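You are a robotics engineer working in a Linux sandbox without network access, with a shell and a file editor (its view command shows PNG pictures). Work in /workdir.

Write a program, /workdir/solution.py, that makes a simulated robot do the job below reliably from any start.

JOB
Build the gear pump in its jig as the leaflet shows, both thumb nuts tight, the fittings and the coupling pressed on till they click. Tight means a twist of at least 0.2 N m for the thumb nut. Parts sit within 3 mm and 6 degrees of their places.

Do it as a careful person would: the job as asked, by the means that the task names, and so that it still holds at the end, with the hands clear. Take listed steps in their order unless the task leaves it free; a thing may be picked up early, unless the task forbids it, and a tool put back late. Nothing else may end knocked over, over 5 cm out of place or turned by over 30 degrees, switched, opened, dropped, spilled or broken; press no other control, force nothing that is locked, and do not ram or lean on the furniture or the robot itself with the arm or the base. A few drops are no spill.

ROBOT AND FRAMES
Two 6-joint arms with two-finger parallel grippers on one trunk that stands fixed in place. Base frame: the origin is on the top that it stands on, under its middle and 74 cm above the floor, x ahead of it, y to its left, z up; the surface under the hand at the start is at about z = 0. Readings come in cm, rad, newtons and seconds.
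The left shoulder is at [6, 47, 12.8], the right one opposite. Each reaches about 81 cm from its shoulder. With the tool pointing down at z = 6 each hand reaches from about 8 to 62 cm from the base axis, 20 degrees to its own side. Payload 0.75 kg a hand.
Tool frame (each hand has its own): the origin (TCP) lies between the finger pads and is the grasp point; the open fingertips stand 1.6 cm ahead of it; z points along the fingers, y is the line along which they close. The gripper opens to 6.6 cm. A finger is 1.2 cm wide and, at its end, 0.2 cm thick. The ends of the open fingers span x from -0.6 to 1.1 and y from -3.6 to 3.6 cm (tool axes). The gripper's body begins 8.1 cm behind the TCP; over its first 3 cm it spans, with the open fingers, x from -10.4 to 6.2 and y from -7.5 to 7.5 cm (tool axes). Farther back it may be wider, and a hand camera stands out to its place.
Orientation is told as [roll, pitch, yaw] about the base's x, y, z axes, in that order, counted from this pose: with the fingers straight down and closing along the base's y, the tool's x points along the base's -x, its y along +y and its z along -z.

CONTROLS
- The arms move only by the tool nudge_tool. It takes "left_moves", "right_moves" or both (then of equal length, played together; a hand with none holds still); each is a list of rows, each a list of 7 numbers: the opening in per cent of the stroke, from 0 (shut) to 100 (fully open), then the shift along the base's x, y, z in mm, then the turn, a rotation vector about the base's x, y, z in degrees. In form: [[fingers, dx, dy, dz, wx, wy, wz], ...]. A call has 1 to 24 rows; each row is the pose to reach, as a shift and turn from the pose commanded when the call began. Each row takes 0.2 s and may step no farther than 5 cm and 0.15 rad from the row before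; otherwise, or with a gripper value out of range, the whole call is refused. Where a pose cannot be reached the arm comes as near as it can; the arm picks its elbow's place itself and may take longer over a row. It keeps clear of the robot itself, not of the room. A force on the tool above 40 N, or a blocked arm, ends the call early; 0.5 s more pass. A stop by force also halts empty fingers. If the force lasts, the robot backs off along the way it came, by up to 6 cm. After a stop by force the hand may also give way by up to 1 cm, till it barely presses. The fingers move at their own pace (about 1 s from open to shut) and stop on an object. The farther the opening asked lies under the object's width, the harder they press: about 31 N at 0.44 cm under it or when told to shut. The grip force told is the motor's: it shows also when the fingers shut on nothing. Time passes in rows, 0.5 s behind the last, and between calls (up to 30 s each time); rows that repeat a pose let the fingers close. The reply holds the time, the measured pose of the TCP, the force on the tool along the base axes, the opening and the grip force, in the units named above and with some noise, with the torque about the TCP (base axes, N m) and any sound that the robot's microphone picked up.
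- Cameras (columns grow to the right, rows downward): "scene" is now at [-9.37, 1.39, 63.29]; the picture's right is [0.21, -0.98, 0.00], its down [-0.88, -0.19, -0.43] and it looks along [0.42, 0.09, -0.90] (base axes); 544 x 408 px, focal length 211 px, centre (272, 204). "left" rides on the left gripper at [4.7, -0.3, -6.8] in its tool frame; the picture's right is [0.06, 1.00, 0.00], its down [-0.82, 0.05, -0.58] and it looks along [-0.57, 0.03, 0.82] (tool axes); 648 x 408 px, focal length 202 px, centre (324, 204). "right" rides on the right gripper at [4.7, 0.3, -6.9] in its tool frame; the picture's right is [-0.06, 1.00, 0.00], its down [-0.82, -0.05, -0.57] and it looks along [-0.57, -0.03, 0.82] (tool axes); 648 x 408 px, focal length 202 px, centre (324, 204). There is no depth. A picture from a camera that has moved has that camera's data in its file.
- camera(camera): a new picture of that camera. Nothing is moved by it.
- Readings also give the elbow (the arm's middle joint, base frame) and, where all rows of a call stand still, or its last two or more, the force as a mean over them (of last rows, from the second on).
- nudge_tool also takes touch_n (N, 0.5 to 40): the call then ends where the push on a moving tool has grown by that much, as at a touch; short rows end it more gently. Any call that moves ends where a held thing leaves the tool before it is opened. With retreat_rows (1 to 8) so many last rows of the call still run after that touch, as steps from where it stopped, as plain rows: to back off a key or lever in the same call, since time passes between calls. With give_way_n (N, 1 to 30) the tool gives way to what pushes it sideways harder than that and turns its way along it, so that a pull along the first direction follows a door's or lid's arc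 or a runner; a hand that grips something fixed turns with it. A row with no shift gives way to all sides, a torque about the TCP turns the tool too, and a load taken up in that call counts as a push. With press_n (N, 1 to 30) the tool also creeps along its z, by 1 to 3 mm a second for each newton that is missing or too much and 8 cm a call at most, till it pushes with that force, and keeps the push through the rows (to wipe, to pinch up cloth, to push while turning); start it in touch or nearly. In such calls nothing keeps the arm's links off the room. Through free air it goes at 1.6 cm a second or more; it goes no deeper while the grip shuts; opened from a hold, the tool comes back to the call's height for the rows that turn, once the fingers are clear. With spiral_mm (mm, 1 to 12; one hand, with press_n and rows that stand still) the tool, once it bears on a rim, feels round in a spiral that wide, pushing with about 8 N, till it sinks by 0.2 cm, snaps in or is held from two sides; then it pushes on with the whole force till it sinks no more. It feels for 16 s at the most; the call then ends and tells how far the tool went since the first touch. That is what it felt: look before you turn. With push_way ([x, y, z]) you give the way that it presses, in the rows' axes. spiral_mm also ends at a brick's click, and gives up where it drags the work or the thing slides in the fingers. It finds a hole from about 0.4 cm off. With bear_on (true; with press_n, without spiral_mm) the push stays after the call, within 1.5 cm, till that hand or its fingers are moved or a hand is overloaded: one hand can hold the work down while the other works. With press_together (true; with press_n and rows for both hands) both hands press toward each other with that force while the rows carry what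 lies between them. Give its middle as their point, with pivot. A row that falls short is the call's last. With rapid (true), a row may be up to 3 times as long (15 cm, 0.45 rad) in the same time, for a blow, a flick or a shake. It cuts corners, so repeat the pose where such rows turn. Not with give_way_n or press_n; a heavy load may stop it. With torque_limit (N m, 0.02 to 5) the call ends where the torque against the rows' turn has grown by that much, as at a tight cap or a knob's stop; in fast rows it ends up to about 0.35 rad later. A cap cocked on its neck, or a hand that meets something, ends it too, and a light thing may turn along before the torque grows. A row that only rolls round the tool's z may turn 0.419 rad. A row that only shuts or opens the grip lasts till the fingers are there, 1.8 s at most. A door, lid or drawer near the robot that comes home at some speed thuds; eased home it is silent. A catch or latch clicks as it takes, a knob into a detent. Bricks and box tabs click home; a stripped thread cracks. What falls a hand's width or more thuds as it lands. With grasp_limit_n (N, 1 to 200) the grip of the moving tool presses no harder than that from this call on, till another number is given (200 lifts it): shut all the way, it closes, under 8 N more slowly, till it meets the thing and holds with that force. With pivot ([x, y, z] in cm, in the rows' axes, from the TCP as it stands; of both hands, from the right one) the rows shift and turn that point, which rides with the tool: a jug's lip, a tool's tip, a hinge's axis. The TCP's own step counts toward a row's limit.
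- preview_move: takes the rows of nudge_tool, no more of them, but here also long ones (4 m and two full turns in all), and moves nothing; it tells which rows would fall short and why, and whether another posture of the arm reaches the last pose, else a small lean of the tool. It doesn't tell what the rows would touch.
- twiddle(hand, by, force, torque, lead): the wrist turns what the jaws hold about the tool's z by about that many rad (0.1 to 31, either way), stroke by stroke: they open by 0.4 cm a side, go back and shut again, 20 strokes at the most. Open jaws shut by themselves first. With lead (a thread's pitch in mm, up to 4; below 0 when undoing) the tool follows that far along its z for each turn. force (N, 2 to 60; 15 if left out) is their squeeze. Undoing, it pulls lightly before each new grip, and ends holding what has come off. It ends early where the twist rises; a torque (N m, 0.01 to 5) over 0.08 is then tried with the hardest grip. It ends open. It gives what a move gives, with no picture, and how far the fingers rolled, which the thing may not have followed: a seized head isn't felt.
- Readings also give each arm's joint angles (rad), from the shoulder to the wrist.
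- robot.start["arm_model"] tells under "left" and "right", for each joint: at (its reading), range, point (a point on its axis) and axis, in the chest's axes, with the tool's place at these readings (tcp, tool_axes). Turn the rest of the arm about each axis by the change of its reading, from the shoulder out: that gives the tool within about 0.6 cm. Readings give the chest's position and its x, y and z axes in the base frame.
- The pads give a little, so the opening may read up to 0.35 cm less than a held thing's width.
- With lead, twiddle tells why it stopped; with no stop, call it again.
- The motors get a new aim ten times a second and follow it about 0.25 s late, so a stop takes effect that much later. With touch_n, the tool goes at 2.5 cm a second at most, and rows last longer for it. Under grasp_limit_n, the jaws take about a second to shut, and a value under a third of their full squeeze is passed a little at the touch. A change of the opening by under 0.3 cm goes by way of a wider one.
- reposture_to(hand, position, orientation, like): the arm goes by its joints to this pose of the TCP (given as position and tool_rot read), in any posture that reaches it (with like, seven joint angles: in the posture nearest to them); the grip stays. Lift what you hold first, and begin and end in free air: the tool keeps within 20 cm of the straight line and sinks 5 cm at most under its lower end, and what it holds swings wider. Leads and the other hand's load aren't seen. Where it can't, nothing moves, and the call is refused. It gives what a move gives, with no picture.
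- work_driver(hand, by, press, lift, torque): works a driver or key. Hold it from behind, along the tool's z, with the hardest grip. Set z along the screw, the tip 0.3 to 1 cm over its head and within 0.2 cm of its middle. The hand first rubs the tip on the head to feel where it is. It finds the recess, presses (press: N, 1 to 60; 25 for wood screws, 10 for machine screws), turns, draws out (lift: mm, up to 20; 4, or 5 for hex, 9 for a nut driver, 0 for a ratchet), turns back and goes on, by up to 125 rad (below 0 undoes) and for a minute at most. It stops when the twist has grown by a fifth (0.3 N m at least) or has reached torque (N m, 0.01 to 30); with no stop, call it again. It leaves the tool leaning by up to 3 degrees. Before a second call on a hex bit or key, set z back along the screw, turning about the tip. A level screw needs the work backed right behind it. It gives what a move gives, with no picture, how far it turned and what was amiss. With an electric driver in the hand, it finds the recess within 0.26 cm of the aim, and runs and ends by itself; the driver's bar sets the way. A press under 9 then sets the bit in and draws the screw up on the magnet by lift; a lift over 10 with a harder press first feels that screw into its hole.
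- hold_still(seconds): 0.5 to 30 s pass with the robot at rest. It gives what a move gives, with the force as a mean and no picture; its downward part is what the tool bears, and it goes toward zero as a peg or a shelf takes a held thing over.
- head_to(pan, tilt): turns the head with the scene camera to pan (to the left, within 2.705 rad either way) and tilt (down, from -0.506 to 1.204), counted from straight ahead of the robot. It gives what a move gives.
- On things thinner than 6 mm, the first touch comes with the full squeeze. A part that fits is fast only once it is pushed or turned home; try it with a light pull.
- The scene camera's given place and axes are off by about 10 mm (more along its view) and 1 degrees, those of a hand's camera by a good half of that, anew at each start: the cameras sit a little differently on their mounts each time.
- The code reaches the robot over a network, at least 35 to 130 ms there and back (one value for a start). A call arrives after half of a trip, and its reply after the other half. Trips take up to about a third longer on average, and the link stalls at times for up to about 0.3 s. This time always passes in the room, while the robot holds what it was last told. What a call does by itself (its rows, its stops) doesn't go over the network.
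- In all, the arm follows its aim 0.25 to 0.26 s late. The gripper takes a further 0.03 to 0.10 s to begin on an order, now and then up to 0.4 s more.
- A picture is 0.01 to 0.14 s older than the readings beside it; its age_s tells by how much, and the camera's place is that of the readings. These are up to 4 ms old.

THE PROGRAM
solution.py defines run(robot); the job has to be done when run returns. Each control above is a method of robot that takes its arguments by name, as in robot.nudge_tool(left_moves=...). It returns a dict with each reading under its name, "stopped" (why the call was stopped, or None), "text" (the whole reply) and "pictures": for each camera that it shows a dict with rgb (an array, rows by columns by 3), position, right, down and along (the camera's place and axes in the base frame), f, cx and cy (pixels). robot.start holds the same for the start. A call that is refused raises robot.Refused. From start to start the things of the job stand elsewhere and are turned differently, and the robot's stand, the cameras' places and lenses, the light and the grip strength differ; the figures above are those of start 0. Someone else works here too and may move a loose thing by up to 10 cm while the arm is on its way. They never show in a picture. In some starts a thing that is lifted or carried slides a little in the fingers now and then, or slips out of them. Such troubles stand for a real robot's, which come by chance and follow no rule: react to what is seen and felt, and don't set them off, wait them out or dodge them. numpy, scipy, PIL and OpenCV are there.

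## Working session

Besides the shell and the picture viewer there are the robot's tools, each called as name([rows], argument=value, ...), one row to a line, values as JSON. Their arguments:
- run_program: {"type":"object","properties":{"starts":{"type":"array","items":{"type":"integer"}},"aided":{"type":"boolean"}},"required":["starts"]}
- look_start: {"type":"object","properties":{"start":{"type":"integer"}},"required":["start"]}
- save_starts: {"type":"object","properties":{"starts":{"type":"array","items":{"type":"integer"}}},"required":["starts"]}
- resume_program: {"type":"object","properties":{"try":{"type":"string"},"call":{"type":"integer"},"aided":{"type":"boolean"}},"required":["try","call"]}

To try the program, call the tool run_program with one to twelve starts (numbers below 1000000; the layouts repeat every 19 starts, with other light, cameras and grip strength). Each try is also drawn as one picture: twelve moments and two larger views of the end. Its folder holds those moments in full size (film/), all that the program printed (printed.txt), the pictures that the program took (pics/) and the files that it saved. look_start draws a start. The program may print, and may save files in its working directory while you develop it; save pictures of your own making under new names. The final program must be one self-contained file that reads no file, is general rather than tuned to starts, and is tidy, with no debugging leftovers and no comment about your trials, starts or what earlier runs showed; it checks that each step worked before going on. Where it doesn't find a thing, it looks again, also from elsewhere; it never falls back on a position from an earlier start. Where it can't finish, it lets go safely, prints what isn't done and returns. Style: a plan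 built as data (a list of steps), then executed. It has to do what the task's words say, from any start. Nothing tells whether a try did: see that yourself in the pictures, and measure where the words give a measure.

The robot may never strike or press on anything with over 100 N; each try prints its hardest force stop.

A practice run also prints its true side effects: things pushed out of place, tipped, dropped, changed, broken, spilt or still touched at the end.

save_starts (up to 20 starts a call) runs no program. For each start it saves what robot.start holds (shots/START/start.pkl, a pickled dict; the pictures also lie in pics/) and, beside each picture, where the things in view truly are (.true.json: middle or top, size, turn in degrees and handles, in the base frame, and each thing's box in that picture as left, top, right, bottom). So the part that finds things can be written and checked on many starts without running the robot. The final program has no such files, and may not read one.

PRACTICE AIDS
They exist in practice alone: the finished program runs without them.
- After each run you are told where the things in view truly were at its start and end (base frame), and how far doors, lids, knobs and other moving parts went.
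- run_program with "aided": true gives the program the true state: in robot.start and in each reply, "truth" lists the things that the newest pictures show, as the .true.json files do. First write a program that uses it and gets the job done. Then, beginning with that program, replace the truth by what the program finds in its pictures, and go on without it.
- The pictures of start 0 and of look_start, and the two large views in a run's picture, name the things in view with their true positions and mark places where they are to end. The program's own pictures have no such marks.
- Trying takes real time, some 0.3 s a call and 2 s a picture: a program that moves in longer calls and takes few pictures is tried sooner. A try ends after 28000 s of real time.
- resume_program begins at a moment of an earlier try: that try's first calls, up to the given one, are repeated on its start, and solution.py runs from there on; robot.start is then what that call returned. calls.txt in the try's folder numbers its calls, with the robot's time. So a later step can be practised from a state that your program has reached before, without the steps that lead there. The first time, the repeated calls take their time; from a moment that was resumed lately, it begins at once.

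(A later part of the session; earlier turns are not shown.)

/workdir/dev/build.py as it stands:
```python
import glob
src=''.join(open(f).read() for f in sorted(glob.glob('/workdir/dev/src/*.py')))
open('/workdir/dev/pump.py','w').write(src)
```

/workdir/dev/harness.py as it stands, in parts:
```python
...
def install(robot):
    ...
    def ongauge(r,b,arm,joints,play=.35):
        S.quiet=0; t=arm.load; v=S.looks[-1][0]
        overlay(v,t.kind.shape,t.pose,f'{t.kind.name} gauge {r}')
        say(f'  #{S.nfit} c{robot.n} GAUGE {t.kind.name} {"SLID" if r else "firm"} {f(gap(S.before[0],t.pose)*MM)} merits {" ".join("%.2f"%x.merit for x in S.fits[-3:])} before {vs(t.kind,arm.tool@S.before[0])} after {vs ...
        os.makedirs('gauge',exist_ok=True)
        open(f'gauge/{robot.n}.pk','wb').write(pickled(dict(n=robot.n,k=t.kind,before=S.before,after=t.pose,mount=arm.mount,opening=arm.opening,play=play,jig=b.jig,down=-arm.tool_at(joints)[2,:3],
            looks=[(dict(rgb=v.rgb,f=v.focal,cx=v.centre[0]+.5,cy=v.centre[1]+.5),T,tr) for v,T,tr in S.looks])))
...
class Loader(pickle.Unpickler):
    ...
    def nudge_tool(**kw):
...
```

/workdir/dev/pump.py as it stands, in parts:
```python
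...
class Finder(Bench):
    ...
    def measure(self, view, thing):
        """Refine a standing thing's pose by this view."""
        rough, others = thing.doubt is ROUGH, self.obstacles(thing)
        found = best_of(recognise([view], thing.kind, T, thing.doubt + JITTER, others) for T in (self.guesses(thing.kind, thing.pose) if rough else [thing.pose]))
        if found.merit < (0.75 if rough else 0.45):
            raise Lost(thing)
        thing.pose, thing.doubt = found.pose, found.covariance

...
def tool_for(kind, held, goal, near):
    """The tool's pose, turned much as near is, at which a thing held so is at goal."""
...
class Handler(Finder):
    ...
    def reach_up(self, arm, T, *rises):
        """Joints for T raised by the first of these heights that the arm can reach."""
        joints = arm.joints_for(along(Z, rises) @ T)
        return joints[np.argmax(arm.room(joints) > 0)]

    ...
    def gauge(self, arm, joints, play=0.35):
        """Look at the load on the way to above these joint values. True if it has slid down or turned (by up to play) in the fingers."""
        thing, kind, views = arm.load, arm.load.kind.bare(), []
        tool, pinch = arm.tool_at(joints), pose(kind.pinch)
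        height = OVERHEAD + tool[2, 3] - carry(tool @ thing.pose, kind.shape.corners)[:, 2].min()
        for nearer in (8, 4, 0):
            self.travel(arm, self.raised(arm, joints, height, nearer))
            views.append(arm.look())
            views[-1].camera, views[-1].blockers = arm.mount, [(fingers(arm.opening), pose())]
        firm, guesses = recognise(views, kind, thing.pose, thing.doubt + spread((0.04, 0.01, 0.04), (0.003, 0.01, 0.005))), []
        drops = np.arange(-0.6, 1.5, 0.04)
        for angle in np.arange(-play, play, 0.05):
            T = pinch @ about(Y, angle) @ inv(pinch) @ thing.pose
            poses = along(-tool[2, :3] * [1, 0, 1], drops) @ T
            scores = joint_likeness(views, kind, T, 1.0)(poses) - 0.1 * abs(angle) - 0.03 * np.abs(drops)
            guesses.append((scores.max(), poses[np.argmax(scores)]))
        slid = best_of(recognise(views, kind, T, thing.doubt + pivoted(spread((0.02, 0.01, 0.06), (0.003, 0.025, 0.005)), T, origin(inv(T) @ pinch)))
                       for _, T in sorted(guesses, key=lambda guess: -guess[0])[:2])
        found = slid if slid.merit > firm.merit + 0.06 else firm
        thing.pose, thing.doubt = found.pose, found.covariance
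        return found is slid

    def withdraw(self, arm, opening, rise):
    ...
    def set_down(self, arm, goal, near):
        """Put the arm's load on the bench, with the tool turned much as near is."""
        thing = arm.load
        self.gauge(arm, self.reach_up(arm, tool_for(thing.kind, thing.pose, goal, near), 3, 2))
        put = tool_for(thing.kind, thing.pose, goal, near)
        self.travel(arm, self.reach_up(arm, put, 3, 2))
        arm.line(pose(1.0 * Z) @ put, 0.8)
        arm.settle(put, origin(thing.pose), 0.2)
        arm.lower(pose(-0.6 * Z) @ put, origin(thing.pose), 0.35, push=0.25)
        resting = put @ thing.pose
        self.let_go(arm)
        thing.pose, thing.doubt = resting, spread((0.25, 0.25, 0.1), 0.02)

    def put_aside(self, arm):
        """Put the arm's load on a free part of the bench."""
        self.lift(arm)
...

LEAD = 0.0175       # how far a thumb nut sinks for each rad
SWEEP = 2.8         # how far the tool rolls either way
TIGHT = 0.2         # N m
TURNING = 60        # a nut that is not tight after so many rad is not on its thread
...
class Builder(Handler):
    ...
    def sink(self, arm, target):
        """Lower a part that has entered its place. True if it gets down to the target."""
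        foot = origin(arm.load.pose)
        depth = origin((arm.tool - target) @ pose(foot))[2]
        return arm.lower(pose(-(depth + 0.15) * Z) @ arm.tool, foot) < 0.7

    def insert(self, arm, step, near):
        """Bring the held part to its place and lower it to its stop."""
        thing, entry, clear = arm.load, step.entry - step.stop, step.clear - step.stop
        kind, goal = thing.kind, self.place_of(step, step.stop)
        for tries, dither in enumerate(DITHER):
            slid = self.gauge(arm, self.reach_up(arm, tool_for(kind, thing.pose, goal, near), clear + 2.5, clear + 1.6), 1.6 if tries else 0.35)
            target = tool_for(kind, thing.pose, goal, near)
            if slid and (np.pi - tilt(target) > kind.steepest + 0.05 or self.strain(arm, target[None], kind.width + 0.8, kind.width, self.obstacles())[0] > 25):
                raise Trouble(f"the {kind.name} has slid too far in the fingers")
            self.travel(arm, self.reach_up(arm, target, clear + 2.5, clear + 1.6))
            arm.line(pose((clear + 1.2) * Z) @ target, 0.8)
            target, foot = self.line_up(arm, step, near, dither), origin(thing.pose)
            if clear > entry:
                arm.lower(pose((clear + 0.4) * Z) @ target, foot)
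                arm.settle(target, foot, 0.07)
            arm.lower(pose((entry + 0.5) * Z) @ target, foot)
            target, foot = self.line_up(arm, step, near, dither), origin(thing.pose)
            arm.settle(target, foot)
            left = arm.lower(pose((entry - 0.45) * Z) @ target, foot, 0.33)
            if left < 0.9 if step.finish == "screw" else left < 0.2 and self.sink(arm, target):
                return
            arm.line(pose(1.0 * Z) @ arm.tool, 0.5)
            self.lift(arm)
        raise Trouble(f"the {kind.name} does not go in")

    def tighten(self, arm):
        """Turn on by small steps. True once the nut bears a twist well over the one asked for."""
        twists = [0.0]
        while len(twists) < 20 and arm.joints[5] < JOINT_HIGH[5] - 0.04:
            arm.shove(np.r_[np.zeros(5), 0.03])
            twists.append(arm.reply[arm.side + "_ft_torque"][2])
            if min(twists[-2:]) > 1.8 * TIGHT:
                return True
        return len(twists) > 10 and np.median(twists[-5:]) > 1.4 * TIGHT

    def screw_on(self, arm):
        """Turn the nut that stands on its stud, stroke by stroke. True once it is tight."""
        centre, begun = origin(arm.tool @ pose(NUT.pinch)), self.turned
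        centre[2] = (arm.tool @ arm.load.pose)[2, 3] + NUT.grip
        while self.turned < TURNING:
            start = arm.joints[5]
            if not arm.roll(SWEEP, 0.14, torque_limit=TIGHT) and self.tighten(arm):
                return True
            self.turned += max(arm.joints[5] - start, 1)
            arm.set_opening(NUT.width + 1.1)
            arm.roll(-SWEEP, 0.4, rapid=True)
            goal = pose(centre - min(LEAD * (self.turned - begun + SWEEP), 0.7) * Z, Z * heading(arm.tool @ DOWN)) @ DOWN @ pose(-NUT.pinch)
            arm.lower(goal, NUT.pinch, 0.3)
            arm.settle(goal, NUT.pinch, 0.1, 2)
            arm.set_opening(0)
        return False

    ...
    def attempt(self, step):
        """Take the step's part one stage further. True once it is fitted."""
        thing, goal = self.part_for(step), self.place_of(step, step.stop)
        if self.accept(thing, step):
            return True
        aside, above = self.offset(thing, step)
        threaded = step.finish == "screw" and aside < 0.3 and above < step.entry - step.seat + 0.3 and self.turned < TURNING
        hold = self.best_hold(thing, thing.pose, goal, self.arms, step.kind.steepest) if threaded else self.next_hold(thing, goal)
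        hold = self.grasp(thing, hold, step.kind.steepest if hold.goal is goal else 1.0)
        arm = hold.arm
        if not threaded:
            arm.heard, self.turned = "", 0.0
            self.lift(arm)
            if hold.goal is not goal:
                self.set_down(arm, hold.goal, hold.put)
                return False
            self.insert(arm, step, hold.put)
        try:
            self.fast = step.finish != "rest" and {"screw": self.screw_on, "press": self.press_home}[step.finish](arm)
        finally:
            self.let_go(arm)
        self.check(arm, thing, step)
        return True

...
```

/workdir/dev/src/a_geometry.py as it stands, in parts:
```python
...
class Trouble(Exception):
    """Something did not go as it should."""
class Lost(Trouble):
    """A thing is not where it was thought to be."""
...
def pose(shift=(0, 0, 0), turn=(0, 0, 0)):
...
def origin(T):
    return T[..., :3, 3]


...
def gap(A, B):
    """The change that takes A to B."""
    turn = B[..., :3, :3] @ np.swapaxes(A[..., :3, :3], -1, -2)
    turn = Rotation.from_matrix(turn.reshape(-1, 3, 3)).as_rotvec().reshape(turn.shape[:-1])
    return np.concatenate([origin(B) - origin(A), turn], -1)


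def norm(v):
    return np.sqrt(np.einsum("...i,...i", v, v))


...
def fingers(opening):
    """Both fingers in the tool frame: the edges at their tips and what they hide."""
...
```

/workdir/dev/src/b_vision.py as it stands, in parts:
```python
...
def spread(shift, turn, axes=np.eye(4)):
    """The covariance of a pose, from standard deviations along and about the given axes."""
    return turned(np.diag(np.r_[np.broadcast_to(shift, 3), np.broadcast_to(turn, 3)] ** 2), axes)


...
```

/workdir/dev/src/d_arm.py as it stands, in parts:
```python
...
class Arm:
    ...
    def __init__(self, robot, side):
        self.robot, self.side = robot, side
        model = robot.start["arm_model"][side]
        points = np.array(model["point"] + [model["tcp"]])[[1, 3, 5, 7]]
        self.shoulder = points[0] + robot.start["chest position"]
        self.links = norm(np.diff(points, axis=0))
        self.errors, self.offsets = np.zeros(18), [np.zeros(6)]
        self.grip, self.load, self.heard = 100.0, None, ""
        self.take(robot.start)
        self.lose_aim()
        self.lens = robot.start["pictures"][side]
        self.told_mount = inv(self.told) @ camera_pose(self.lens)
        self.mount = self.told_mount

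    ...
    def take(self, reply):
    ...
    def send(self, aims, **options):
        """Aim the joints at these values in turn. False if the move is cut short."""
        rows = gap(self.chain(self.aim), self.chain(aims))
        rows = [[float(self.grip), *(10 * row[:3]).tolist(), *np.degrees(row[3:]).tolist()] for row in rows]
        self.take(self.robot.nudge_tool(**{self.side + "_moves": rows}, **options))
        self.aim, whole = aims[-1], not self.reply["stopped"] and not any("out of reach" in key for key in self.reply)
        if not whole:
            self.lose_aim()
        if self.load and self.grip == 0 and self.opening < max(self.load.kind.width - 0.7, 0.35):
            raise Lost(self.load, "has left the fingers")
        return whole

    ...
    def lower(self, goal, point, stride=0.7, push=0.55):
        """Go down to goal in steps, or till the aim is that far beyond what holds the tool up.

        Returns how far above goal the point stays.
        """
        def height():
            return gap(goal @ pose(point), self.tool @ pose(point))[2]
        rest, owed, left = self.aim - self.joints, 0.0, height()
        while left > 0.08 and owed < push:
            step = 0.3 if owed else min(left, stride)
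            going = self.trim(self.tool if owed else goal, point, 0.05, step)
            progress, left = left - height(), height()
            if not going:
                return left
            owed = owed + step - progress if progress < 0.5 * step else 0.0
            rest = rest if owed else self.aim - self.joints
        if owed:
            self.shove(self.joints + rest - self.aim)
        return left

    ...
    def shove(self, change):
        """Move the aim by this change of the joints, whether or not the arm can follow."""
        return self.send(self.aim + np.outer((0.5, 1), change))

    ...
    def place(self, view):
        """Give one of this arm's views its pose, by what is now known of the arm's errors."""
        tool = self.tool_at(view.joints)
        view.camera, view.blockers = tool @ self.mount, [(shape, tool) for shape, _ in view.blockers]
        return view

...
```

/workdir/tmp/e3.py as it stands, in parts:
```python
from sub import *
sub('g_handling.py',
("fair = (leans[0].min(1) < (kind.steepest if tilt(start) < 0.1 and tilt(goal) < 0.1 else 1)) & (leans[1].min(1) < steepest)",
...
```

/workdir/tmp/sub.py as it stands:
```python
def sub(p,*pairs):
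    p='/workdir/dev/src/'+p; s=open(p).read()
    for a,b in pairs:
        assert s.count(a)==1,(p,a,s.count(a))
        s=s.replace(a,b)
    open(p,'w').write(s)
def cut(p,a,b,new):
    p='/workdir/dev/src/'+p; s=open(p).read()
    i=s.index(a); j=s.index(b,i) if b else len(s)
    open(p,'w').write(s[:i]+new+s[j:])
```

```bash
cd /workdir; awk '/== c.* 10 thumb nut/,/== c.* 11 thumb/' runs/030_start77/dbg.txt | grep -v -E 'settle|fit jig' | cut -c1-190 | head -90
```

```text
== c430 10 thumb nut t 642 cpu 80 08:25
  hold thumb nut [43.3 -18.7 0.0] -> [12.0 8.0 0.0] right 0.0 leans 0 0 yaws -150 -90
  #106 c433 measure thumb nut [-1.2 -1.0 1.1 -0.0 -0.0 -0.0] n73 merit 1.56 err [0.3 -1.2 1.1] tilt 0/0
  hold thumb nut [43.2 -18.8 0.1] -> [12.0 8.0 0.0] right 0.0 leans 0 0 yaws -150 -90
  #107 c436 measure thumb nut [-0.4 -0.1 0.3 0.1 -0.1 0.1] n107 merit 1.06 err [-0.1 -1.3 1.4] tilt 0/0
  c439 lower [-0.3 -0.7 0.0 -0.4 0.0 -0.1] z 1.95 F [-5.8 -3.8 1.6] w 4.46
  c440 shut -> 2.57 33.1N
  #108 c447 GAUGE thumb nut firm [-0.7 0.1 -0.2 -0.2 -1.2 -0.2] merits 0.75 0.74 0.75 before err [-1.7 -3.6 -0.7] tilt 0/0 after err [-1.7 -3.2 -0.6] tilt 1/0
  c452 lower [-1.9 -0.0 11.2 0.3 0.0 0.2] z 0.52 F [-1.7 -13.7 -2.0] w 2.57
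  hold thumb nut [12.0 8.0 0.0] -> [31.9 4.4 6.7] left 0.1 leans 0 0 yaws 90 120
  #109 c457 measure thumb nut [0.4 -11.8 -0.1 -0.2 0.6 -0.0] n105 merit 1.07 err [0.3 0.2 -0.1] tilt 1/65
  hold thumb nut [12.0 6.8 -0.0] -> [31.9 4.4 6.7] left 0.1 leans 1 0 yaws 90 120
  #110 c460 measure thumb nut [-1.1 -0.2 -1.1 0.1 -0.0 -0.0] n109 merit 0.78 err [-0.7 0.0 -1.2] tilt 1/65
  c464 lower [0.2 -0.7 0.5 -0.1 -0.0 -0.2] z 1.73 F [0.1 3.1 2.6] w 4.45
  c465 shut -> 2.54 33.5N
  #111 c472 GAUGE thumb nut firm [-0.9 -0.5 1.0 -1.2 -0.7 -0.1] merits 0.17 0.17 0.21 before err [-1.1 1.2 -1.3] tilt 0/66 after err [-1.3 0.2 -2.2] tilt 2/66
  c478 lower [1.0 -1.7 -1.1 -0.2 0.3 0.5] z 7.08 F [-1.2 0.8 2.7] w 2.54
  c484 lower [1.0 -0.8 0.6 0.1 0.3 0.1] z 6.30 F [4.4 -6.2 7.4] w 2.54
  c487 lower [-0.7 1.1 -2.2 0.3 1.3 0.0] z 7.78 F [-1.5 2.2 1.0] w 3.75
TROUBLE c492 the thumb nut has left the fingers
== c492 recover t 740 cpu 88 08:27
  #116 c499 INSPECT thumb nut at [32.2 4.4 7.0] -> [29.4 3.4 8.3] merit 0.05 sup 0.21 n317 err [281.0 -74.5 64.6] tilt 120/180 cpu 128
  c514 stands ribbed rest [21.0 -2.1 -0.1] merit 1.37 true ?
  c514 stands thumb nut [2.5 11.3 -0.6] merit 0.47 err [9.2 -6.1 -5.9] tilt 0/180
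  #119 c521 INSPECT thumb nut at [31.9 -1.0 0.0] -> [31.1 1.3 10.7] merit 0.19 sup 0.22 n309 err [303.5 -113.3 89.9] tilt 114/180 cpu 211
  #122 c528 INSPECT thumb nut at [32.0 -8.0 0.0] -> [33.4 -5.9 9.1] merit 0.22 sup 0.25 n311 err [44.0 265.3 68.0] tilt 155/0 cpu 286
  #125 c535 INSPECT thumb nut at [31.9 6.0 0.0] -> [32.6 9.5 -0.0] merit 0.03 sup 0.16 n332 err [307.9 -27.8 -1.0] tilt 19/180 cpu 361
  c572 stands leaflet [51.7 -2.2 0.1] merit 1.17 true ?
  c572 stands shaft block [23.1 25.0 -0.0] merit 1.55 err [-2.1 -0.0 -0.2] tilt 0/0
  c572 stands fitting block [21.5 -23.7 -0.1] merit 1.57 err [0.6 -1.7 -1.0] tilt 0/0
  c572 stands ribbed rest [21.0 -2.1 -0.0] merit 1.37 true ?
  c572 stands thumb nut [29.2 -33.0 0.0] merit 1.42 err [2.3 -1.0 0.1] tilt 0/0
  c572 stands coupling [18.4 -37.8 -0.1] merit 1.44 err [1.9 -2.2 -0.8] tilt 0/0
  c572 stands inlet fitting [17.8 10.8 0.0] merit 1.20 err [-1.0 -1.4 -0.2] tilt 0/0
  c572 stands outlet fitting [14.0 2.2 0.1] merit 1.32 err [-1.5 -0.9 0.2] tilt 0/0
  c572 stands thumb nut [1.2 11.8 -0.6] merit 1.08 err [-3.9 -0.6 -6.5] tilt 0/180
  #129 c579 INSPECT thumb nut at [1.2 11.8 -0.6] -> [1.3 11.7 2.2] merit 1.18 sup 0.62 n320 err [-2.9 -2.3 -2.1] tilt 178/180 cpu 398
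  hold thumb nut [1.3 11.7 2.2] -> [10.8 -12.0 1.3] right 12.2 leans 45 45 yaws 163 180
  #130 c581 measure thumb nut [-0.5 -0.2 0.7 0.2 -0.2 0.1] n106 merit 1.26 err [-3.3 -2.4 -1.4] tilt 178/180
  hold thumb nut [1.3 11.7 2.3] -> [10.8 -12.0 1.3] right 12.1 leans 45 45 yaws -17 0
  #131 c585 measure thumb nut [0.6 -0.4 -0.9 0.1 -0.2 0.0] n103 merit 1.30 err [-2.7 -2.8 -2.2] tilt 178/180
  c588 lower [-1.3 -0.1 0.6 0.2 -0.4 0.1] z 1.27 F [1.9 1.7 4.1] w 4.51
  c589 shut -> 2.56 32.3N
  #132 c597 GAUGE thumb nut firm [-0.6 0.1 -0.6 0.2 1.9 -0.5] merits 0.71 0.73 0.72 before err [0.1 -1.3 1.1] tilt 90/90 after err [-0.7 -1.3 1.4] tilt 88/90
  c604 lower [1.0 3.1 5.3 0.1 0.3 0.6] z 1.26 F [-1.9 0.4 7.4] w 2.54
  hold thumb nut [10.8 -12.0 1.3] -> [12.0 -6.0 0.0] right 7.8 leans 45 45 yaws 180 -15
  #133 c609 measure thumb nut [0.4 2.9 0.0 0.0 -0.9 0.2] n131 merit 1.22 err [-0.8 -2.1 0.5] tilt 89/90
  hold thumb nut [10.8 -11.7 1.3] -> [12.0 -6.0 0.0] right 7.6 leans 44 45 yaws -180 -15
  #134 c612 measure thumb nut [-0.3 0.2 -0.8 -0.0 -0.1 0.1] n138 merit 1.11 err [-1.0 -1.8 -0.3] tilt 89/90
  c614 lower [-1.0 -1.4 0.3 -0.4 0.4 -0.1] z 1.30 F [-0.5 -5.2 2.7] w 4.42
  c615 shut -> 2.49 32.4N
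  #135 c623 GAUGE thumb nut firm [-0.4 -0.1 1.0 0.1 -0.9 -0.2] merits 0.54 0.54 0.55 before err [-0.8 -1.4 -0.3] tilt 0/0 after err [-1.5 -1.1 -0.8] tilt 1/0
  c630 lower [-1.8 1.5 5.6 0.3 -0.6 -0.3] z -0.04 F [-0.1 -5.4 7.5] w 2.49
  hold thumb nut [12.0 -6.0 0.0] -> [31.9 4.4 6.7] left 0.1 leans 0 0 yaws 75 105
  #136 c635 measure thumb nut [-0.1 1.9 0.4 -0.2 -0.2 -0.0] n73 merit 1.52 err [0.7 -1.1 0.4] tilt 0/0
  hold thumb nut [12.0 -5.8 0.0] -> [31.9 4.4 6.7] left 0.1 leans 0 0 yaws 75 105
  #137 c638 measure thumb nut [-0.1 0.4 0.0 0.3 0.6 0.0] n110 merit 1.38 err [0.7 -0.8 0.4] tilt 0/0
  c642 lower [-0.5 -0.5 0.8 1.0 0.1 0.0] z 1.92 F [-1.3 9.7 2.1] w 4.5
  c643 shut -> 2.51 32.5N
  #138 c650 GAUGE thumb nut firm [0.7 0.0 -0.2 0.0 0.5 -0.0] merits 0.74 0.74 0.74 before err [-0.7 0.4 0.6] tilt 0/0 after err [-0.8 0.9 0.8] tilt 1/0
  c655 lower [0.8 -1.0 0.5 -0.7 -0.2 0.4] z 7.24 F [0.1 -2.1 3.2] w 2.51
  c662 lower [-0.3 0.5 5.5 -0.3 0.1 0.0] z 6.76 F [1.5 -1.5 6.2] w 2.51
  c666 lower [0.6 0.6 -2.4 0.2 0.2 0.3] z 8.23 F [4.4 -6.3 3.0] w 3.76
  c667 shut -> 2.58 32.8N
  c671 lower [-0.3 1.0 -3.3 0.4 0.5 0.0] z 8.05 F [-0.4 0.3 1.2] w 3.8
  c673 shut -> 2.58 32.9N
  c677 lower [0.6 -1.3 -0.8 0.2 0.5 0.0] z 8.20 F [3.6 -7.2 2.0] w 3.8
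  c679 shut -> 2.56 33.5N
  c683 lower [0.7 0.7 -2.9 0.5 0.4 0.0] z 7.89 F [0.7 -3.0 0.8] w 3.72
  c684 shut -> 2.57 33.2N
  c688 lower [0.8 0.5 -2.5 0.4 0.6 0.0] z 7.83 F [3.5 -4.3 1.0] w 3.76
  c689 shut -> 2.57 32.6N
  c693 lower [0.1 0.2 -1.7 0.6 0.6 0.0] z 7.81 F [-1.5 1.9 -0.7] w 3.8
  c694 shut -> 2.56 33.1N
  c696 ! {'stopped': 'stopped in row 9 (left hand): the torque grew by the amount asked; the commanded pose is now the measured one'}
  c709 ! {'stopped': 'stopped in row 2 (left hand): the held thing left the tool; the commanded pose is now the measured one'}
TROUBLE c711 the thumb nut has left the fingers
== c711 recover t 1341 cpu 423 08:53
  #143 c720 INSPECT thumb nut at [33.6 5.4 7.3] -> [31.8 4.3 5.9] merit 0.82 sup 0.57 n295 err [-1.5 -0.6 -0.8] tilt 2/0 cpu 461
  c735 stands ribbed rest [21.1 -2.0 0.0] merit 1.36 err [0.4 -0.4 0.2] tilt 0/0
  c735 stands thumb nut [0.0 0.0 0.0] merit 0.00 
  #146 c744 INSPECT thumb nut at [31.9 -1.0 0.0] -> [31.8 4.4 6.0] merit 0.99 sup 0.74 n344 err [-0.8 0.3 0.3] tilt 1/0 cpu 536
  accept False 0.05 0.05
  TRUTH thumb nut [0.0 5.4] z [6.0, 8.4] yaw -126.0 tilt 0
  hold thumb nut [31.8 4.4 6.0] -> [31.9 4.4 6.7] left 0.6 leans 1 0 yaws 149 165
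  #147 c747 measure thumb nut [-0.5 0.2 0.7 -0.0 -0.1 0.0] n73 merit 1.41 err [-1.3 0.5 0.9] tilt 1/0
  hold thumb nut [31.8 4.5 6.1] -> [31.9 4.4 6.7] left 0.6 leans 1 0 yaws 149 165
  #148 c750 measure thumb nut [-0.2 0.5 0.4 -0.1 0.1 0.0] n109 merit 1.27 err [-1.6 1.0 1.4] tilt 1/0
  c753 lower [-0.0 -0.0 0.2 -0.0 0.3 0.6] z 7.95 F [-0.9 1.8 2.8] w 4.51
  c754 shut -> 2.62 33.3N
```

```bash
cd /workdir; grep -h -E 'TIGHTEN|SCREWED' runs/030_*/dbg.txt | sed -E 's/-?[0-9]\.[0-9]{3}://g' | cut -c1-170; echo; grep -h TIGHTEN runs/030_start7[12]/dbg.txt | cut -c1-330
```

```text
  TIGHTEN True -0.26 0.12 0.31 0.33 0.40 0.40
  SCREWED True 30.7 
  TIGHTEN True -0.15 0.22 0.31 0.38 0.31 0.31 0.31 0.34 0.24 0.36 0.11 0.19 0.30 0.25 0.32 0.28 0.21 0.32 0.32 0.25
  SCREWED True 30.8 
  TIGHTEN True -0.23 0.06 0.28 0.25 0.23 0.23 0.22 0.21 0.18 0.13 0.06 0.15 0.15 0.22 0.22 0.24 0.30 0.35 0.37 0.42
  SCREWED True 30.8 
  TIGHTEN True -0.16 0.23 0.36 0.38 0.37
  SCREWED True 30.8 
  TIGHTEN False -0.10 0.28 0.35 0.31 0.31 0.29 0.26 0.23 0.24 0.22 0.19 0.12 0.16 0.10 0.05 0.16 0.16 0.22 0.25 0.34
  TIGHTEN True -0.14 0.18 0.34 0.39 0.34 0.32 0.30 0.29 0.30 0.40 0.17 0.17 0.26 0.26 0.20 0.19 0.24 0.28 0.31 0.29
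  SCREWED True 34.5 
  TIGHTEN True -0.11 0.22 0.31 0.37 0.28 0.33 0.36 0.38 0.40
  SCREWED True 30.6 
  TIGHTEN True 0.13 0.42 0.58
  SCREWED True 30.5 
  TIGHTEN True -0.27 0.25 0.39 0.42
  SCREWED True 30.7 
  TIGHTEN True -0.18 0.18 0.34 0.34 0.36 0.45 0.42
  SCREWED True 30.6 
  TIGHTEN True -0.23 0.06 0.35 0.28 0.34 0.39 0.39
  SCREWED True 30.7 
  TIGHTEN True -0.44 0.05 0.34 0.39 0.52
  SCREWED True 34.5 
  TIGHTEN True -0.57 -0.13 0.29 0.51 0.62
  SCREWED True 30.6 
  TIGHTEN True -0.18 0.18 0.38 0.39
  SCREWED True 34.5 
  TIGHTEN True -0.02 0.28 0.32 0.30 0.35 0.29 0.29 0.26 0.24 0.24 0.18 0.19 0.15 0.06 0.13 0.17 0.23 0.31 0.37 0.43
  SCREWED True 30.7 
  TIGHTEN True -0.15 0.21 0.27 0.24 0.19 0.13 0.14 0.02 0.07 0.10 0.18 0.19 0.26 0.31 0.33 0.35 0.35 0.33 0.43 0.34
  SCREWED True 30.5 
  TIGHTEN True -0.19 0.21 0.41 0.47
  SCREWED True 30.7 
  TIGHTEN True -0.19 0.15 0.37 0.36 0.35 0.41 0.39
  SCREWED True 29.7 
  TIGHTEN True -0.13 0.32 0.33 0.32 0.32 0.34 0.33 0.29 0.09 0.31 0.40 0.41
  SCREWED True 30.6 
  TIGHTEN True -0.21 0.20 0.33 0.37 0.40
  SCREWED True 38.5 
  TIGHTEN False -0.20 -0.03 0.23 0.25 0.34 0.33 0.28 0.31 0.28 0.26 0.20 0.22 0.21 0.36 0.20 0.13 0.19 0.18 0.22 0.22
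  TIGHTEN True -0.23 0.20 0.22 0.26 0.31 0.33 0.33 0.39 0.43
  SCREWED True 34.1 

  TIGHTEN False 0.416:-0.10 0.418:0.28 0.447:0.35 0.475:0.31 0.501:0.31 0.538:0.29 0.571:0.26 0.600:0.23 0.631:0.24 0.663:0.22 0.695:0.19 0.736:0.12 0.764:0.16 0.793:0.10 0.828:0.05 0.852:0.16 0.876:0.16 0.903:0.22 0.931:0.25 0.965:0.34
  TIGHTEN True -2.663:-0.14 -2.666:0.18 -2.641:0.34 -2.615:0.39 -2.582:0.34 -2.552:0.32 -2.517:0.30 -2.487:0.29 -2.457:0.30 -2.428:0.40 -2.392:0.17 -2.360:0.17 -2.336:0.26 -2.303:0.26 -2.268:0.20 -2.236:0.19 -2.211:0.24 -2.180:0.28 -2.152:0.31 -2.123:0.29
  TIGHTEN True 0.403:-0.11 0.403:0.22 0.431:0.31 0.459:0.37 0.495:0.28 0.527:0.33 0.550:0.36 0.584:0.38 0.607:0.40
  TIGHTEN True 1.713:0.13 1.709:0.42 1.727:0.58
  TIGHTEN True 0.821:-0.27 0.819:0.25 0.832:0.39 0.861:0.42
```

```bash
cd /workdir; grep -n -A8 'class Trouble' dev/src/a_geometry.py; grep -n -A8 'class Lost' dev/src/*.py | head -20; cat > tmp/e1.py <<'E'
import sys; sys.path.insert(0,'/workdir/dev')
from sub import *
sub('d_arm',
('''        self.grip, self.load, self.heard = 100.0, None, ""
''','''        self.grip, self.load, self.heard = 100.0, None, ""
        self.rising = True      # whether the shoulder last moved upward
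'''),
('''        self.take(self.robot.nudge_tool(**{self.side + "_moves": rows}, **options))
''','''        shoulder = self.joints[1]
        self.take(self.robot.nudge_tool(**{self.side + "_moves": rows}, **options))
        self.rising = self.joints[1] - shoulder < (0.0015 if self.rising else -0.0015)
'''),
('''        Returns how far above goal the point stays.
''','''        A shoulder that turns back may stick for longer. Returns how far above goal the point stays.
'''),
('''        rest, owed, left = self.aim - self.joints, 0.0, height()
        while left > 0.08 and owed < push:
            step = 0.3 if owed else min(left, stride)
''','''        lead, ways, owed, left = self.aim - self.joints, self.ways, 0.0, height()
        for _ in range(24):
            if left < 0.08 or owed > push + 0.8 * self.rising:
                break
            step, rising = 0.3 if owed else min(left, stride), self.rising
'''),
('''            owed = owed + step - progress if progress < 0.5 * step else 0.0
            rest = rest if owed else self.aim - self.joints
        if owed:
            self.shove(self.joints + rest - self.aim)
''','''            owed += step - progress
            if progress > 0.5 * step or rising > self.rising:
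                lead, ways, owed = self.aim - self.joints, self.ways, 0.0
        if owed:
            self.ways = ways
            self.shove(self.joints + lead - self.aim)
'''))
sub('g_handling',
('''        """Look at the load on the way to above these joint values. True if it has slid down or turned (by up to play) in the fingers."""
''','''        """Look at the load on the way to above these joint values.

        Tells whether it was made out, and whether it has slid down or turned (by up to play) in the fingers.
        """
'''),
('firm.merit + 0.06 else firm','firm.merit + 0.13 else firm'),
('        return found is slid\n','        return found.merit > 0.28, found is slid\n'),
('''        self.gauge(arm, self.reach_up(arm, tool_for(thing.kind, thing.pose, goal, near), 3, 2))
''','''        seen, _ = self.gauge(arm, self.reach_up(arm, tool_for(thing.kind, thing.pose, goal, near), 3, 2))
'''),
('''        arm.lower(pose(-0.6 * Z) @ put, origin(thing.pose), 0.35, push=0.25)
''','''        for push in (0.25, 0.8):
            if arm.lower(pose(-0.6 * Z) @ put, origin(thing.pose), 0.35, push) < 0.85:
                break
'''),
('''        thing.pose, thing.doubt = resting, spread((0.25, 0.25, 0.1), 0.02)
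''','''        thing.pose, thing.doubt = resting, spread((0.25, 0.25, 0.1), 0.02)
        if not seen:
            raise Lost(thing, "was put down without being made out")
'''))
sub('h_job',
('''        return arm.lower(pose(-(depth + 0.15) * Z) @ arm.tool, foot) < 0.7
''','''        return arm.lower(pose(-(depth + 0.15) * Z) @ arm.tool, foot) < 0.7 + max(FINGERTIPS - foot[2], 0)
'''),
('''        """Lower a part that has entered its place. True if it gets down to the target."""''',
 '''        """Lower a part that has entered its place. True if it, or the fingertips beyond it, get down to the target."""'''),
('''LEAD = 0.0175 ''','''FINGERTIPS = 1.9    # how far they stand ahead of the TCP when they hold something
LEAD = 0.0175 '''),
('''            slid = self.gauge(arm,''','''            seen, slid = self.gauge(arm,'''),
('''            target = tool_for(kind, thing.pose, goal, near)
            if slid''','''            if not seen:
                raise Trouble(f"the {kind.name} is not held as it should be")
            target = tool_for(kind, thing.pose, goal, near)
            if slid'''),
('''len(twists) > 10 and np.median(twists[-5:]) > 1.4 * TIGHT''','''sum(twist > 1.6 * TIGHT for twist in twists) > 2'''),
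('''        while self.turned < TURNING:''','''        while self.turned < begun + TURNING:'''),
('''        threaded = step.finish == "screw" and aside < 0.3 and above < step.entry - step.seat + 0.3 and self.turned < TURNING
''','''        threaded = step.finish == "screw" and aside < 0.3 and above < 0.3 + (step.entry - step.seat) * (self.turned < TURNING)
'''))
sub('f_finding',
('''        if found.merit < (0.75 if rough else 0.45):
''','''        shift = norm(gap(thing.pose, found.pose)[:2])
        if found.merit < (0.75 if rough else 0.45) or (shift > 0.8 and not rough):
'''))
E
cat dev/sub.py; ./py tmp/e1.py && ./py dev/build.py
```

```text
20:class Trouble(Exception):
21-    """Something did not go as it should."""
22-
23-
24-class Lost(Trouble):
25-    """A thing is not where it was thought to be."""
26-
27-    def __init__(self, thing, how="is not where it was"):
28-        super().__init__(f"the {thing.kind.name} {how}")
dev/src/a_geometry.py:24:class Lost(Trouble):
dev/src/a_geometry.py-25-    """A thing is not where it was thought to be."""
dev/src/a_geometry.py-26-
dev/src/a_geometry.py-27-    def __init__(self, thing, how="is not where it was"):
dev/src/a_geometry.py-28-        super().__init__(f"the {thing.kind.name} {how}")
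dev/src/a_geometry.py-29-        self.thing = thing
dev/src/a_geometry.py-30-
dev/src/a_geometry.py-31-
dev/src/a_geometry.py-32-class Missing(Exception):cat: dev/sub.py: No such file or directory
Traceback (most recent call last):
  File "/workdir/tmp/e1.py", line 3, in <module>
    sub('d_arm',
    ~~~^^^^^^^^^
  File "/workdir/tmp/sub.py", line 2, in sub
    p='/workdir/dev/src/'+p; s=open(p).read()
                               ~~~~^^^
FileNotFoundError: [Errno 2] No such file or directory: '/workdir/dev/src/d_arm'
```

```bash
cd /workdir; cat tmp/sub.py; sed -i -E "s/^sub\('([a-z_]+)',/sub('\1.py',/" tmp/e1.py; ./py tmp/e1.py && ./py dev/build.py; sed -n '/def lower/,/return left$/p;' dev/src/d_arm.py; sed -n '/def lower/,/def roll/p' dev/src/d_arm.py
```

```text
def sub(p,*pairs):
    p='/workdir/dev/src/'+p; s=open(p).read()
    for a,b in pairs:
        assert s.count(a)==1,(p,a,s.count(a))
        s=s.replace(a,b)
    open(p,'w').write(s)
def cut(p,a,b,new):
    p='/workdir/dev/src/'+p; s=open(p).read()
    i=s.index(a); j=s.index(b,i) if b else len(s)
    open(p,'w').write(s[:i]+new+s[j:])
    def lower(self, goal, point, stride=0.7, push=0.55):
        """Go down to goal in steps, or till the aim is that far beyond what holds the tool up.

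        A shoulder that turns back may stick for longer. Returns how far above goal the point stays.
        """
        def height():
            return gap(goal @ pose(point), self.tool @ pose(point))[2]
        lead, ways, owed, left = self.aim - self.joints, self.ways, 0.0, height()
        for _ in range(24):
            if left < 0.08 or owed > push + 0.8 * self.rising:
                break
            step, rising = 0.3 if owed else min(left, stride), self.rising
            going = self.trim(self.tool if owed else goal, point, 0.05, step)
            progress, left = left - height(), height()
            if not going:
                return left
    def lower(self, goal, point, stride=0.7, push=0.55):
        """Go down to goal in steps, or till the aim is that far beyond what holds the tool up.

        A shoulder that turns back may stick for longer. Returns how far above goal the point stays.
        """
        def height():
            return gap(goal @ pose(point), self.tool @ pose(point))[2]
        lead, ways, owed, left = self.aim - self.joints, self.ways, 0.0, height()
        for _ in range(24):
            if left < 0.08 or owed > push + 0.8 * self.rising:
                break
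            step, rising = 0.3 if owed else min(left, stride), self.rising
            going = self.trim(self.tool if owed else goal, point, 0.05, step)
            progress, left = left - height(), height()
            if not going:
                return left
            owed += step - progress
            if progress > 0.5 * step or rising > self.rising:
                lead, ways, owed = self.aim - self.joints, self.ways, 0.0
        if owed:
            self.ways = ways
            self.shove(self.joints + lead - self.aim)
        return left

    def roll(self, angle, pace, **options):
```

```bash
cd /workdir; awk '/== c.* 4 idler gear/,/== c.* 5 housing/' runs/030_start74/dbg.txt | grep -v -E 'settle|fit jig' | cut -c1-200 | head -24; grep -l 'held thing left' runs/*/dbg.txt runs/*/printed.txt 2>/dev/null | head -20
```

```text
== c195 4 idler gear t 320 cpu 59 08:13
  hold idler gear [39.5 -22.5 0.0] -> [36.8 -7.7 3.0] right 2.0 leans 0 0 yaws -144 -90
  #52 c197 measure idler gear [0.1 -0.6 -1.4 0.0 -0.0 -0.1] n142 merit 1.11 err [-1.7 -1.0 -1.1] tilt 0/0
  #53 c197 measure idler gear [0.1 -0.6 -1.4 0.0 -0.0 -10.1] n142 merit 1.11 err [-1.7 -1.0 -1.1] tilt 0/0
  #54 c197 measure idler gear [0.1 -0.6 -1.4 0.0 -0.0 9.8] n142 merit 1.11 err [-1.7 -1.0 -1.1] tilt 0/0
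  hold idler gear [39.5 -22.5 -0.1] -> [36.8 -7.7 3.0] right 2.0 leans 0 0 yaws -145 -90
  #55 c200 measure idler gear [0.2 0.4 0.7 0.0 -0.0 0.0] n142 merit 1.03 err [-1.4 -0.6 -0.4] tilt 0/0
  c202 lower [0.5 -0.0 0.1 -0.2 0.1 0.1] z 0.68 F [1.9 1.3 4.9] w 5.21
  c203 shut -> 3.26 28.0N
  c205 ! {'stopped': 'stopped in row 11 (right hand): the held thing left the tool; the commanded pose is now the measured one', 'heard': 'thud'}
TROUBLE c205 the idler gear has left the fingers
== c205 recover t 336 cpu 60 08:13
  #58 c216 INSPECT idler gear at [33.3 -15.1 10.4] -> [35.9 -17.6 2.2] merit 0.26 sup 0.21 n196 err [-14.6 22.8 15.9] tilt 80/0 cpu 70
  c229 stands ribbed rest [23.9 -9.9 -0.1] merit 1.44 true ?
  c229 stands coupling [33.1 -21.9 -0.0] merit 1.49 err [-2.4 -1.0 -0.2] tilt 0/0
  c229 stands washer [23.8 -12.5 1.2] merit 1.01 err [-2.0 0.6 -0.9] tilt 0/0
  c229 stands washer [23.9 -7.3 1.3] merit 0.96 err [-1.3 0.7 0.0] tilt 0/0
  c229 stands idler gear [37.8 -20.4 -0.2] merit 0.98 err [-0.6 -0.7 -1.6] tilt 0/0
  #61 c237 INSPECT idler gear at [37.8 -20.4 -0.2] -> [37.7 -20.4 0.1] merit 1.10 sup 0.77 n425 err [-1.4 -0.9 0.7] tilt 0/0 cpu 82
  hold idler gear [37.7 -20.4 0.1] -> [36.8 -7.7 3.0] right 3.2 leans 0 0 yaws -118 -90
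  #62 c239 measure idler gear [-0.1 0.1 -0.4 0.1 -0.1 -0.2] n142 merit 1.10 err [-1.5 -0.8 0.3] tilt 0/0
  hold idler gear [37.7 -20.4 0.0] -> [36.8 -7.7 3.0] right 3.2 leans 0 0 yaws -118 -90
  #63 c242 measure idler gear [0.2 0.1 -0.1 0.3 -0.1 -0.1] n142 merit 1.09 err [-1.4 -0.8 0.1] tilt 0/0
  c244 lower [-0.4 -0.4 0.3 -0.0 0.3 0.0] z 0.74 F [0.4 0.8 3.3] w 5.18
runs/019_start16/dbg.txt
runs/030_start74/dbg.txt
runs/030_start77/dbg.txt
```

```bash
cd /workdir; ./py -m pyflakes dev/pump.py 2>&1 | head; diff <(cat tmp/src_030/*.py) <(cat dev/src/*.py); grep -n 'gauge' dev/harness.py | head
```

```text
python3.13: No module named pyflakes
767a768
>         self.rising = True      # whether the shoulder last moved upward
838a840
>         shoulder = self.joints[1]
839a842
>         self.rising = self.joints[1] - shoulder < (0.0015 if self.rising else -0.0015)
906c909
<         Returns how far above goal the point stays.
---
>         A shoulder that turns back may stick for longer. Returns how far above goal the point stays.
910,912c913,917
<         rest, owed, left = self.aim - self.joints, 0.0, height()
<         while left > 0.08 and owed < push:
<             step = 0.3 if owed else min(left, stride)
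---
>         lead, ways, owed, left = self.aim - self.joints, self.ways, 0.0, height()
>         for _ in range(24):
>             if left < 0.08 or owed > push + 0.8 * self.rising:
>                 break
>             step, rising = 0.3 if owed else min(left, stride), self.rising
917,918c922,924
<             owed = owed + step - progress if progress < 0.5 * step else 0.0
<             rest = rest if owed else self.aim - self.joints
---
>             owed += step - progress
>             if progress > 0.5 * step or rising > self.rising:
>                 lead, ways, owed = self.aim - self.joints, self.ways, 0.0
920c926,927
<             self.shove(self.joints + rest - self.aim)
---
>             self.ways = ways
>             self.shove(self.joints + lead - self.aim)
1302c1309,1310
<         if found.merit < (0.75 if rough else 0.45):
---
>         shift = norm(gap(thing.pose, found.pose)[:2])
>         if found.merit < (0.75 if rough else 0.45) or (shift > 0.8 and not rough):
1588c1596,1599
<         """Look at the load on the way to above these joint values. True if it has slid down or turned (by up to play) in the fingers."""
---
>         """Look at the load on the way to above these joint values.
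> 
>         Tells whether it was made out, and whether it has slid down or turned (by up to play) in the fingers.
>         """
1605c1616
<         found = slid if slid.merit > firm.merit + 0.06 else firm
---
>         found = slid if slid.merit > firm.merit + 0.13 else firm
1607c1618
<         return found is slid
---
>         return found.merit > 0.28, found is slid
1622c1633
<         self.gauge(arm, self.reach_up(arm, tool_for(thing.kind, thing.pose, goal, near), 3, 2))
---
>         seen, _ = self.gauge(arm, self.reach_up(arm, tool_for(thing.kind, thing.pose, goal, near), 3, 2))
1627c1638,1640
<         arm.lower(pose(-0.6 * Z) @ put, origin(thing.pose), 0.35, push=0.25)
---
>         for push in (0.25, 0.8):
>             if arm.lower(pose(-0.6 * Z) @ put, origin(thing.pose), 0.35, push) < 0.85:
>                 break
1630a1644,1645
>         if not seen:
>             raise Lost(thing, "was put down without being made out")
1645a1661
> FINGERTIPS = 1.9    # how far they stand ahead of the TCP when they hold something
1708c1724
<         """Lower a part that has entered its place. True if it gets down to the target."""
---
>         """Lower a part that has entered its place. True if it, or the fingertips beyond it, get down to the target."""
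1711c1727
<         return arm.lower(pose(-(depth + 0.15) * Z) @ arm.tool, foot) < 0.7
---
>         return arm.lower(pose(-(depth + 0.15) * Z) @ arm.tool, foot) < 0.7 + max(FINGERTIPS - foot[2], 0)
1718c1734,1736
<             slid = self.gauge(arm, self.reach_up(arm, tool_for(kind, thing.pose, goal, near), clear + 2.5, clear + 1.6), 1.6 if tries else 0.35)
---
>             seen, slid = self.gauge(arm, self.reach_up(arm, tool_for(kind, thing.pose, goal, near), clear + 2.5, clear + 1.6), 1.6 if tries else 0.35)
>             if not seen:
>                 raise Trouble(f"the {kind.name} is not held as it should be")
1746c1764
<         return len(twists) > 10 and np.median(twists[-5:]) > 1.4 * TIGHT
---
>         return sum(twist > 1.6 * TIGHT for twist in twists) > 2
1752c1770
<         while self.turned < TURNING:
---
>         while self.turned < begun + TURNING:
1814c1832
<         threaded = step.finish == "screw" and aside < 0.3 and above < step.entry - step.seat + 0.3 and self.turned < TURNING
---
>         threaded = step.finish == "screw" and aside < 0.3 and above < 0.3 + (step.entry - step.seat) * (self.turned < TURNING)
58:    def pregauge(b,arm,*a): S.quiet=1; S.before=(arm.load.pose.copy(),arm.load.doubt.copy()); S.looks=[]; S.fits=[]
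59:    def ongauge(r,b,arm,joints,play=.35):
61:        overlay(v,t.kind.shape,t.pose,f'{t.kind.name} gauge {r}')
63:        os.makedirs('gauge',exist_ok=True)
64:        open(f'gauge/{robot.n}.pk','wb').write(pickled(dict(n=robot.n,k=t.kind,before=S.before,after=t.pose,mount=arm.mount,opening=arm.opening,play=play,jig=b.jig,down=-arm.tool_at(joints)[2,:3],
67:    wrap(Handler,'gauge',ongauge,pregauge)
```

```bash
cd /workdir; cat dev/src/a_geometry.py | head -120
```

```text
"""Build the gear pump in its jig.

Lengths are in cm and angles in rad; a pose is a 4x4 matrix. The job is the list PLAN at the
end of this file. Both arms are first calibrated by looking at their own fingers and at the jig;
each part is then found, picked, measured in the hand, fitted and checked with the hand camera.
"""
from contextlib import suppress
from dataclasses import dataclass, replace
from functools import cached_property, lru_cache

import cv2
import numpy as np
from scipy.spatial import ConvexHull
from scipy.spatial.transform import Rotation

X, Y, Z = np.eye(3)
DOWN = np.diag([-1.0, 1.0, -1.0, 1.0])


class Trouble(Exception):
    """Something did not go as it should."""


class Lost(Trouble):
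    """A thing is not where it was thought to be."""

    def __init__(self, thing, how="is not where it was"):
        super().__init__(f"the {thing.kind.name} {how}")
        self.thing = thing


class Missing(Exception):
    """The job cannot be finished."""


# ---------------------------------------------------------------- poses

def pose(shift=(0, 0, 0), turn=(0, 0, 0)):
    shift, turn = np.broadcast_arrays(np.asarray(shift, float), np.asarray(turn, float))
    T = np.zeros(shift.shape[:-1] + (4, 4))
    T[..., :3, :3] = Rotation.from_rotvec(np.array(turn.reshape(-1, 3))).as_matrix().reshape(turn.shape + (3,))
    T[..., :3, 3] = shift
    T[..., 3, 3] = 1
    return T


def about(axis, angle):
    return pose(turn=np.multiply.outer(angle, axis))


def along(axis, length):
    return pose(np.multiply.outer(length, axis))


def inv(T):
    return np.linalg.inv(T)


def origin(T):
    return T[..., :3, 3]


def carry(T, points):
    """Points (n, 3) of the frame or frames T, in the frame that T is given in."""
    return points @ np.swapaxes(T[..., :3, :3], -1, -2) + T[..., None, :3, 3]


def moved(T, change):
    """T shifted by change[:3] and turned about its own origin by change[3:], in outer axes."""
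    change = np.asarray(change, float)
    result = pose(turn=change[..., 3:]) @ T
    result[..., :3, 3] = origin(T) + change[..., :3]
    return result


def gap(A, B):
    """The change that takes A to B."""
    turn = B[..., :3, :3] @ np.swapaxes(A[..., :3, :3], -1, -2)
    turn = Rotation.from_matrix(turn.reshape(-1, 3, 3)).as_rotvec().reshape(turn.shape[:-1])
    return np.concatenate([origin(B) - origin(A), turn], -1)


def norm(v):
    return np.sqrt(np.einsum("...i,...i", v, v))


def unit(v):
    return v / np.maximum(norm(v), 1e-9)[..., None]


def heading(T):
    return np.arctan2(T[1, 0], T[0, 0])


def tilt(T):
    return np.arccos(np.clip(T[..., 2, 2], -1, 1))


def wrapped(angle, period=2 * np.pi):
    return (angle + period / 2) % period - period / 2


def circle(radius, z=0.0, centre=(0, 0), count=16):
    a = (np.arange(count) + 0.5) * 2 * np.pi / count
    return np.c_[centre[0] + radius * np.cos(a), centre[1] + radius * np.sin(a), np.full(count, z)]


def lattice(*axes):
    return np.stack(np.meshgrid(*axes, indexing="ij"), -1).reshape(-1, len(axes)).astype(float)


# ---------------------------------------------------------------- shapes

class Solid:
    """A convex body, as the planes that bound it."""

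    def __init__(self, corners):
        self.corners = np.asarray(corners, float)
        planes = np.unique(ConvexHull(self.corners).equations.round(6), axis=0)
        self.normals, self.offsets = planes[:, :3], planes[:, 3]
```

```bash
cd /workdir; sed -i 's/{"SLID" if r else "firm"}/{"SLID" if r[1] else "firm" if r[0] else "STRANGE"}/' dev/harness.py; cp dev/pump.py solution.py; mkdir -p tmp/src_031; cp dev/src/*.py tmp/src_031/; ./py -c "import solution; print(len(solution.PLAN))"; rm -rf __pycache__; df -h /workdir | tail -1; free -m
```

```text
15
/dev/vda        252G  5.1G   77G   7% /
               total        used        free      shared  buff/cache   available
Mem:            3987         377        3123          13         714        3609
Swap:              0           0           0
```

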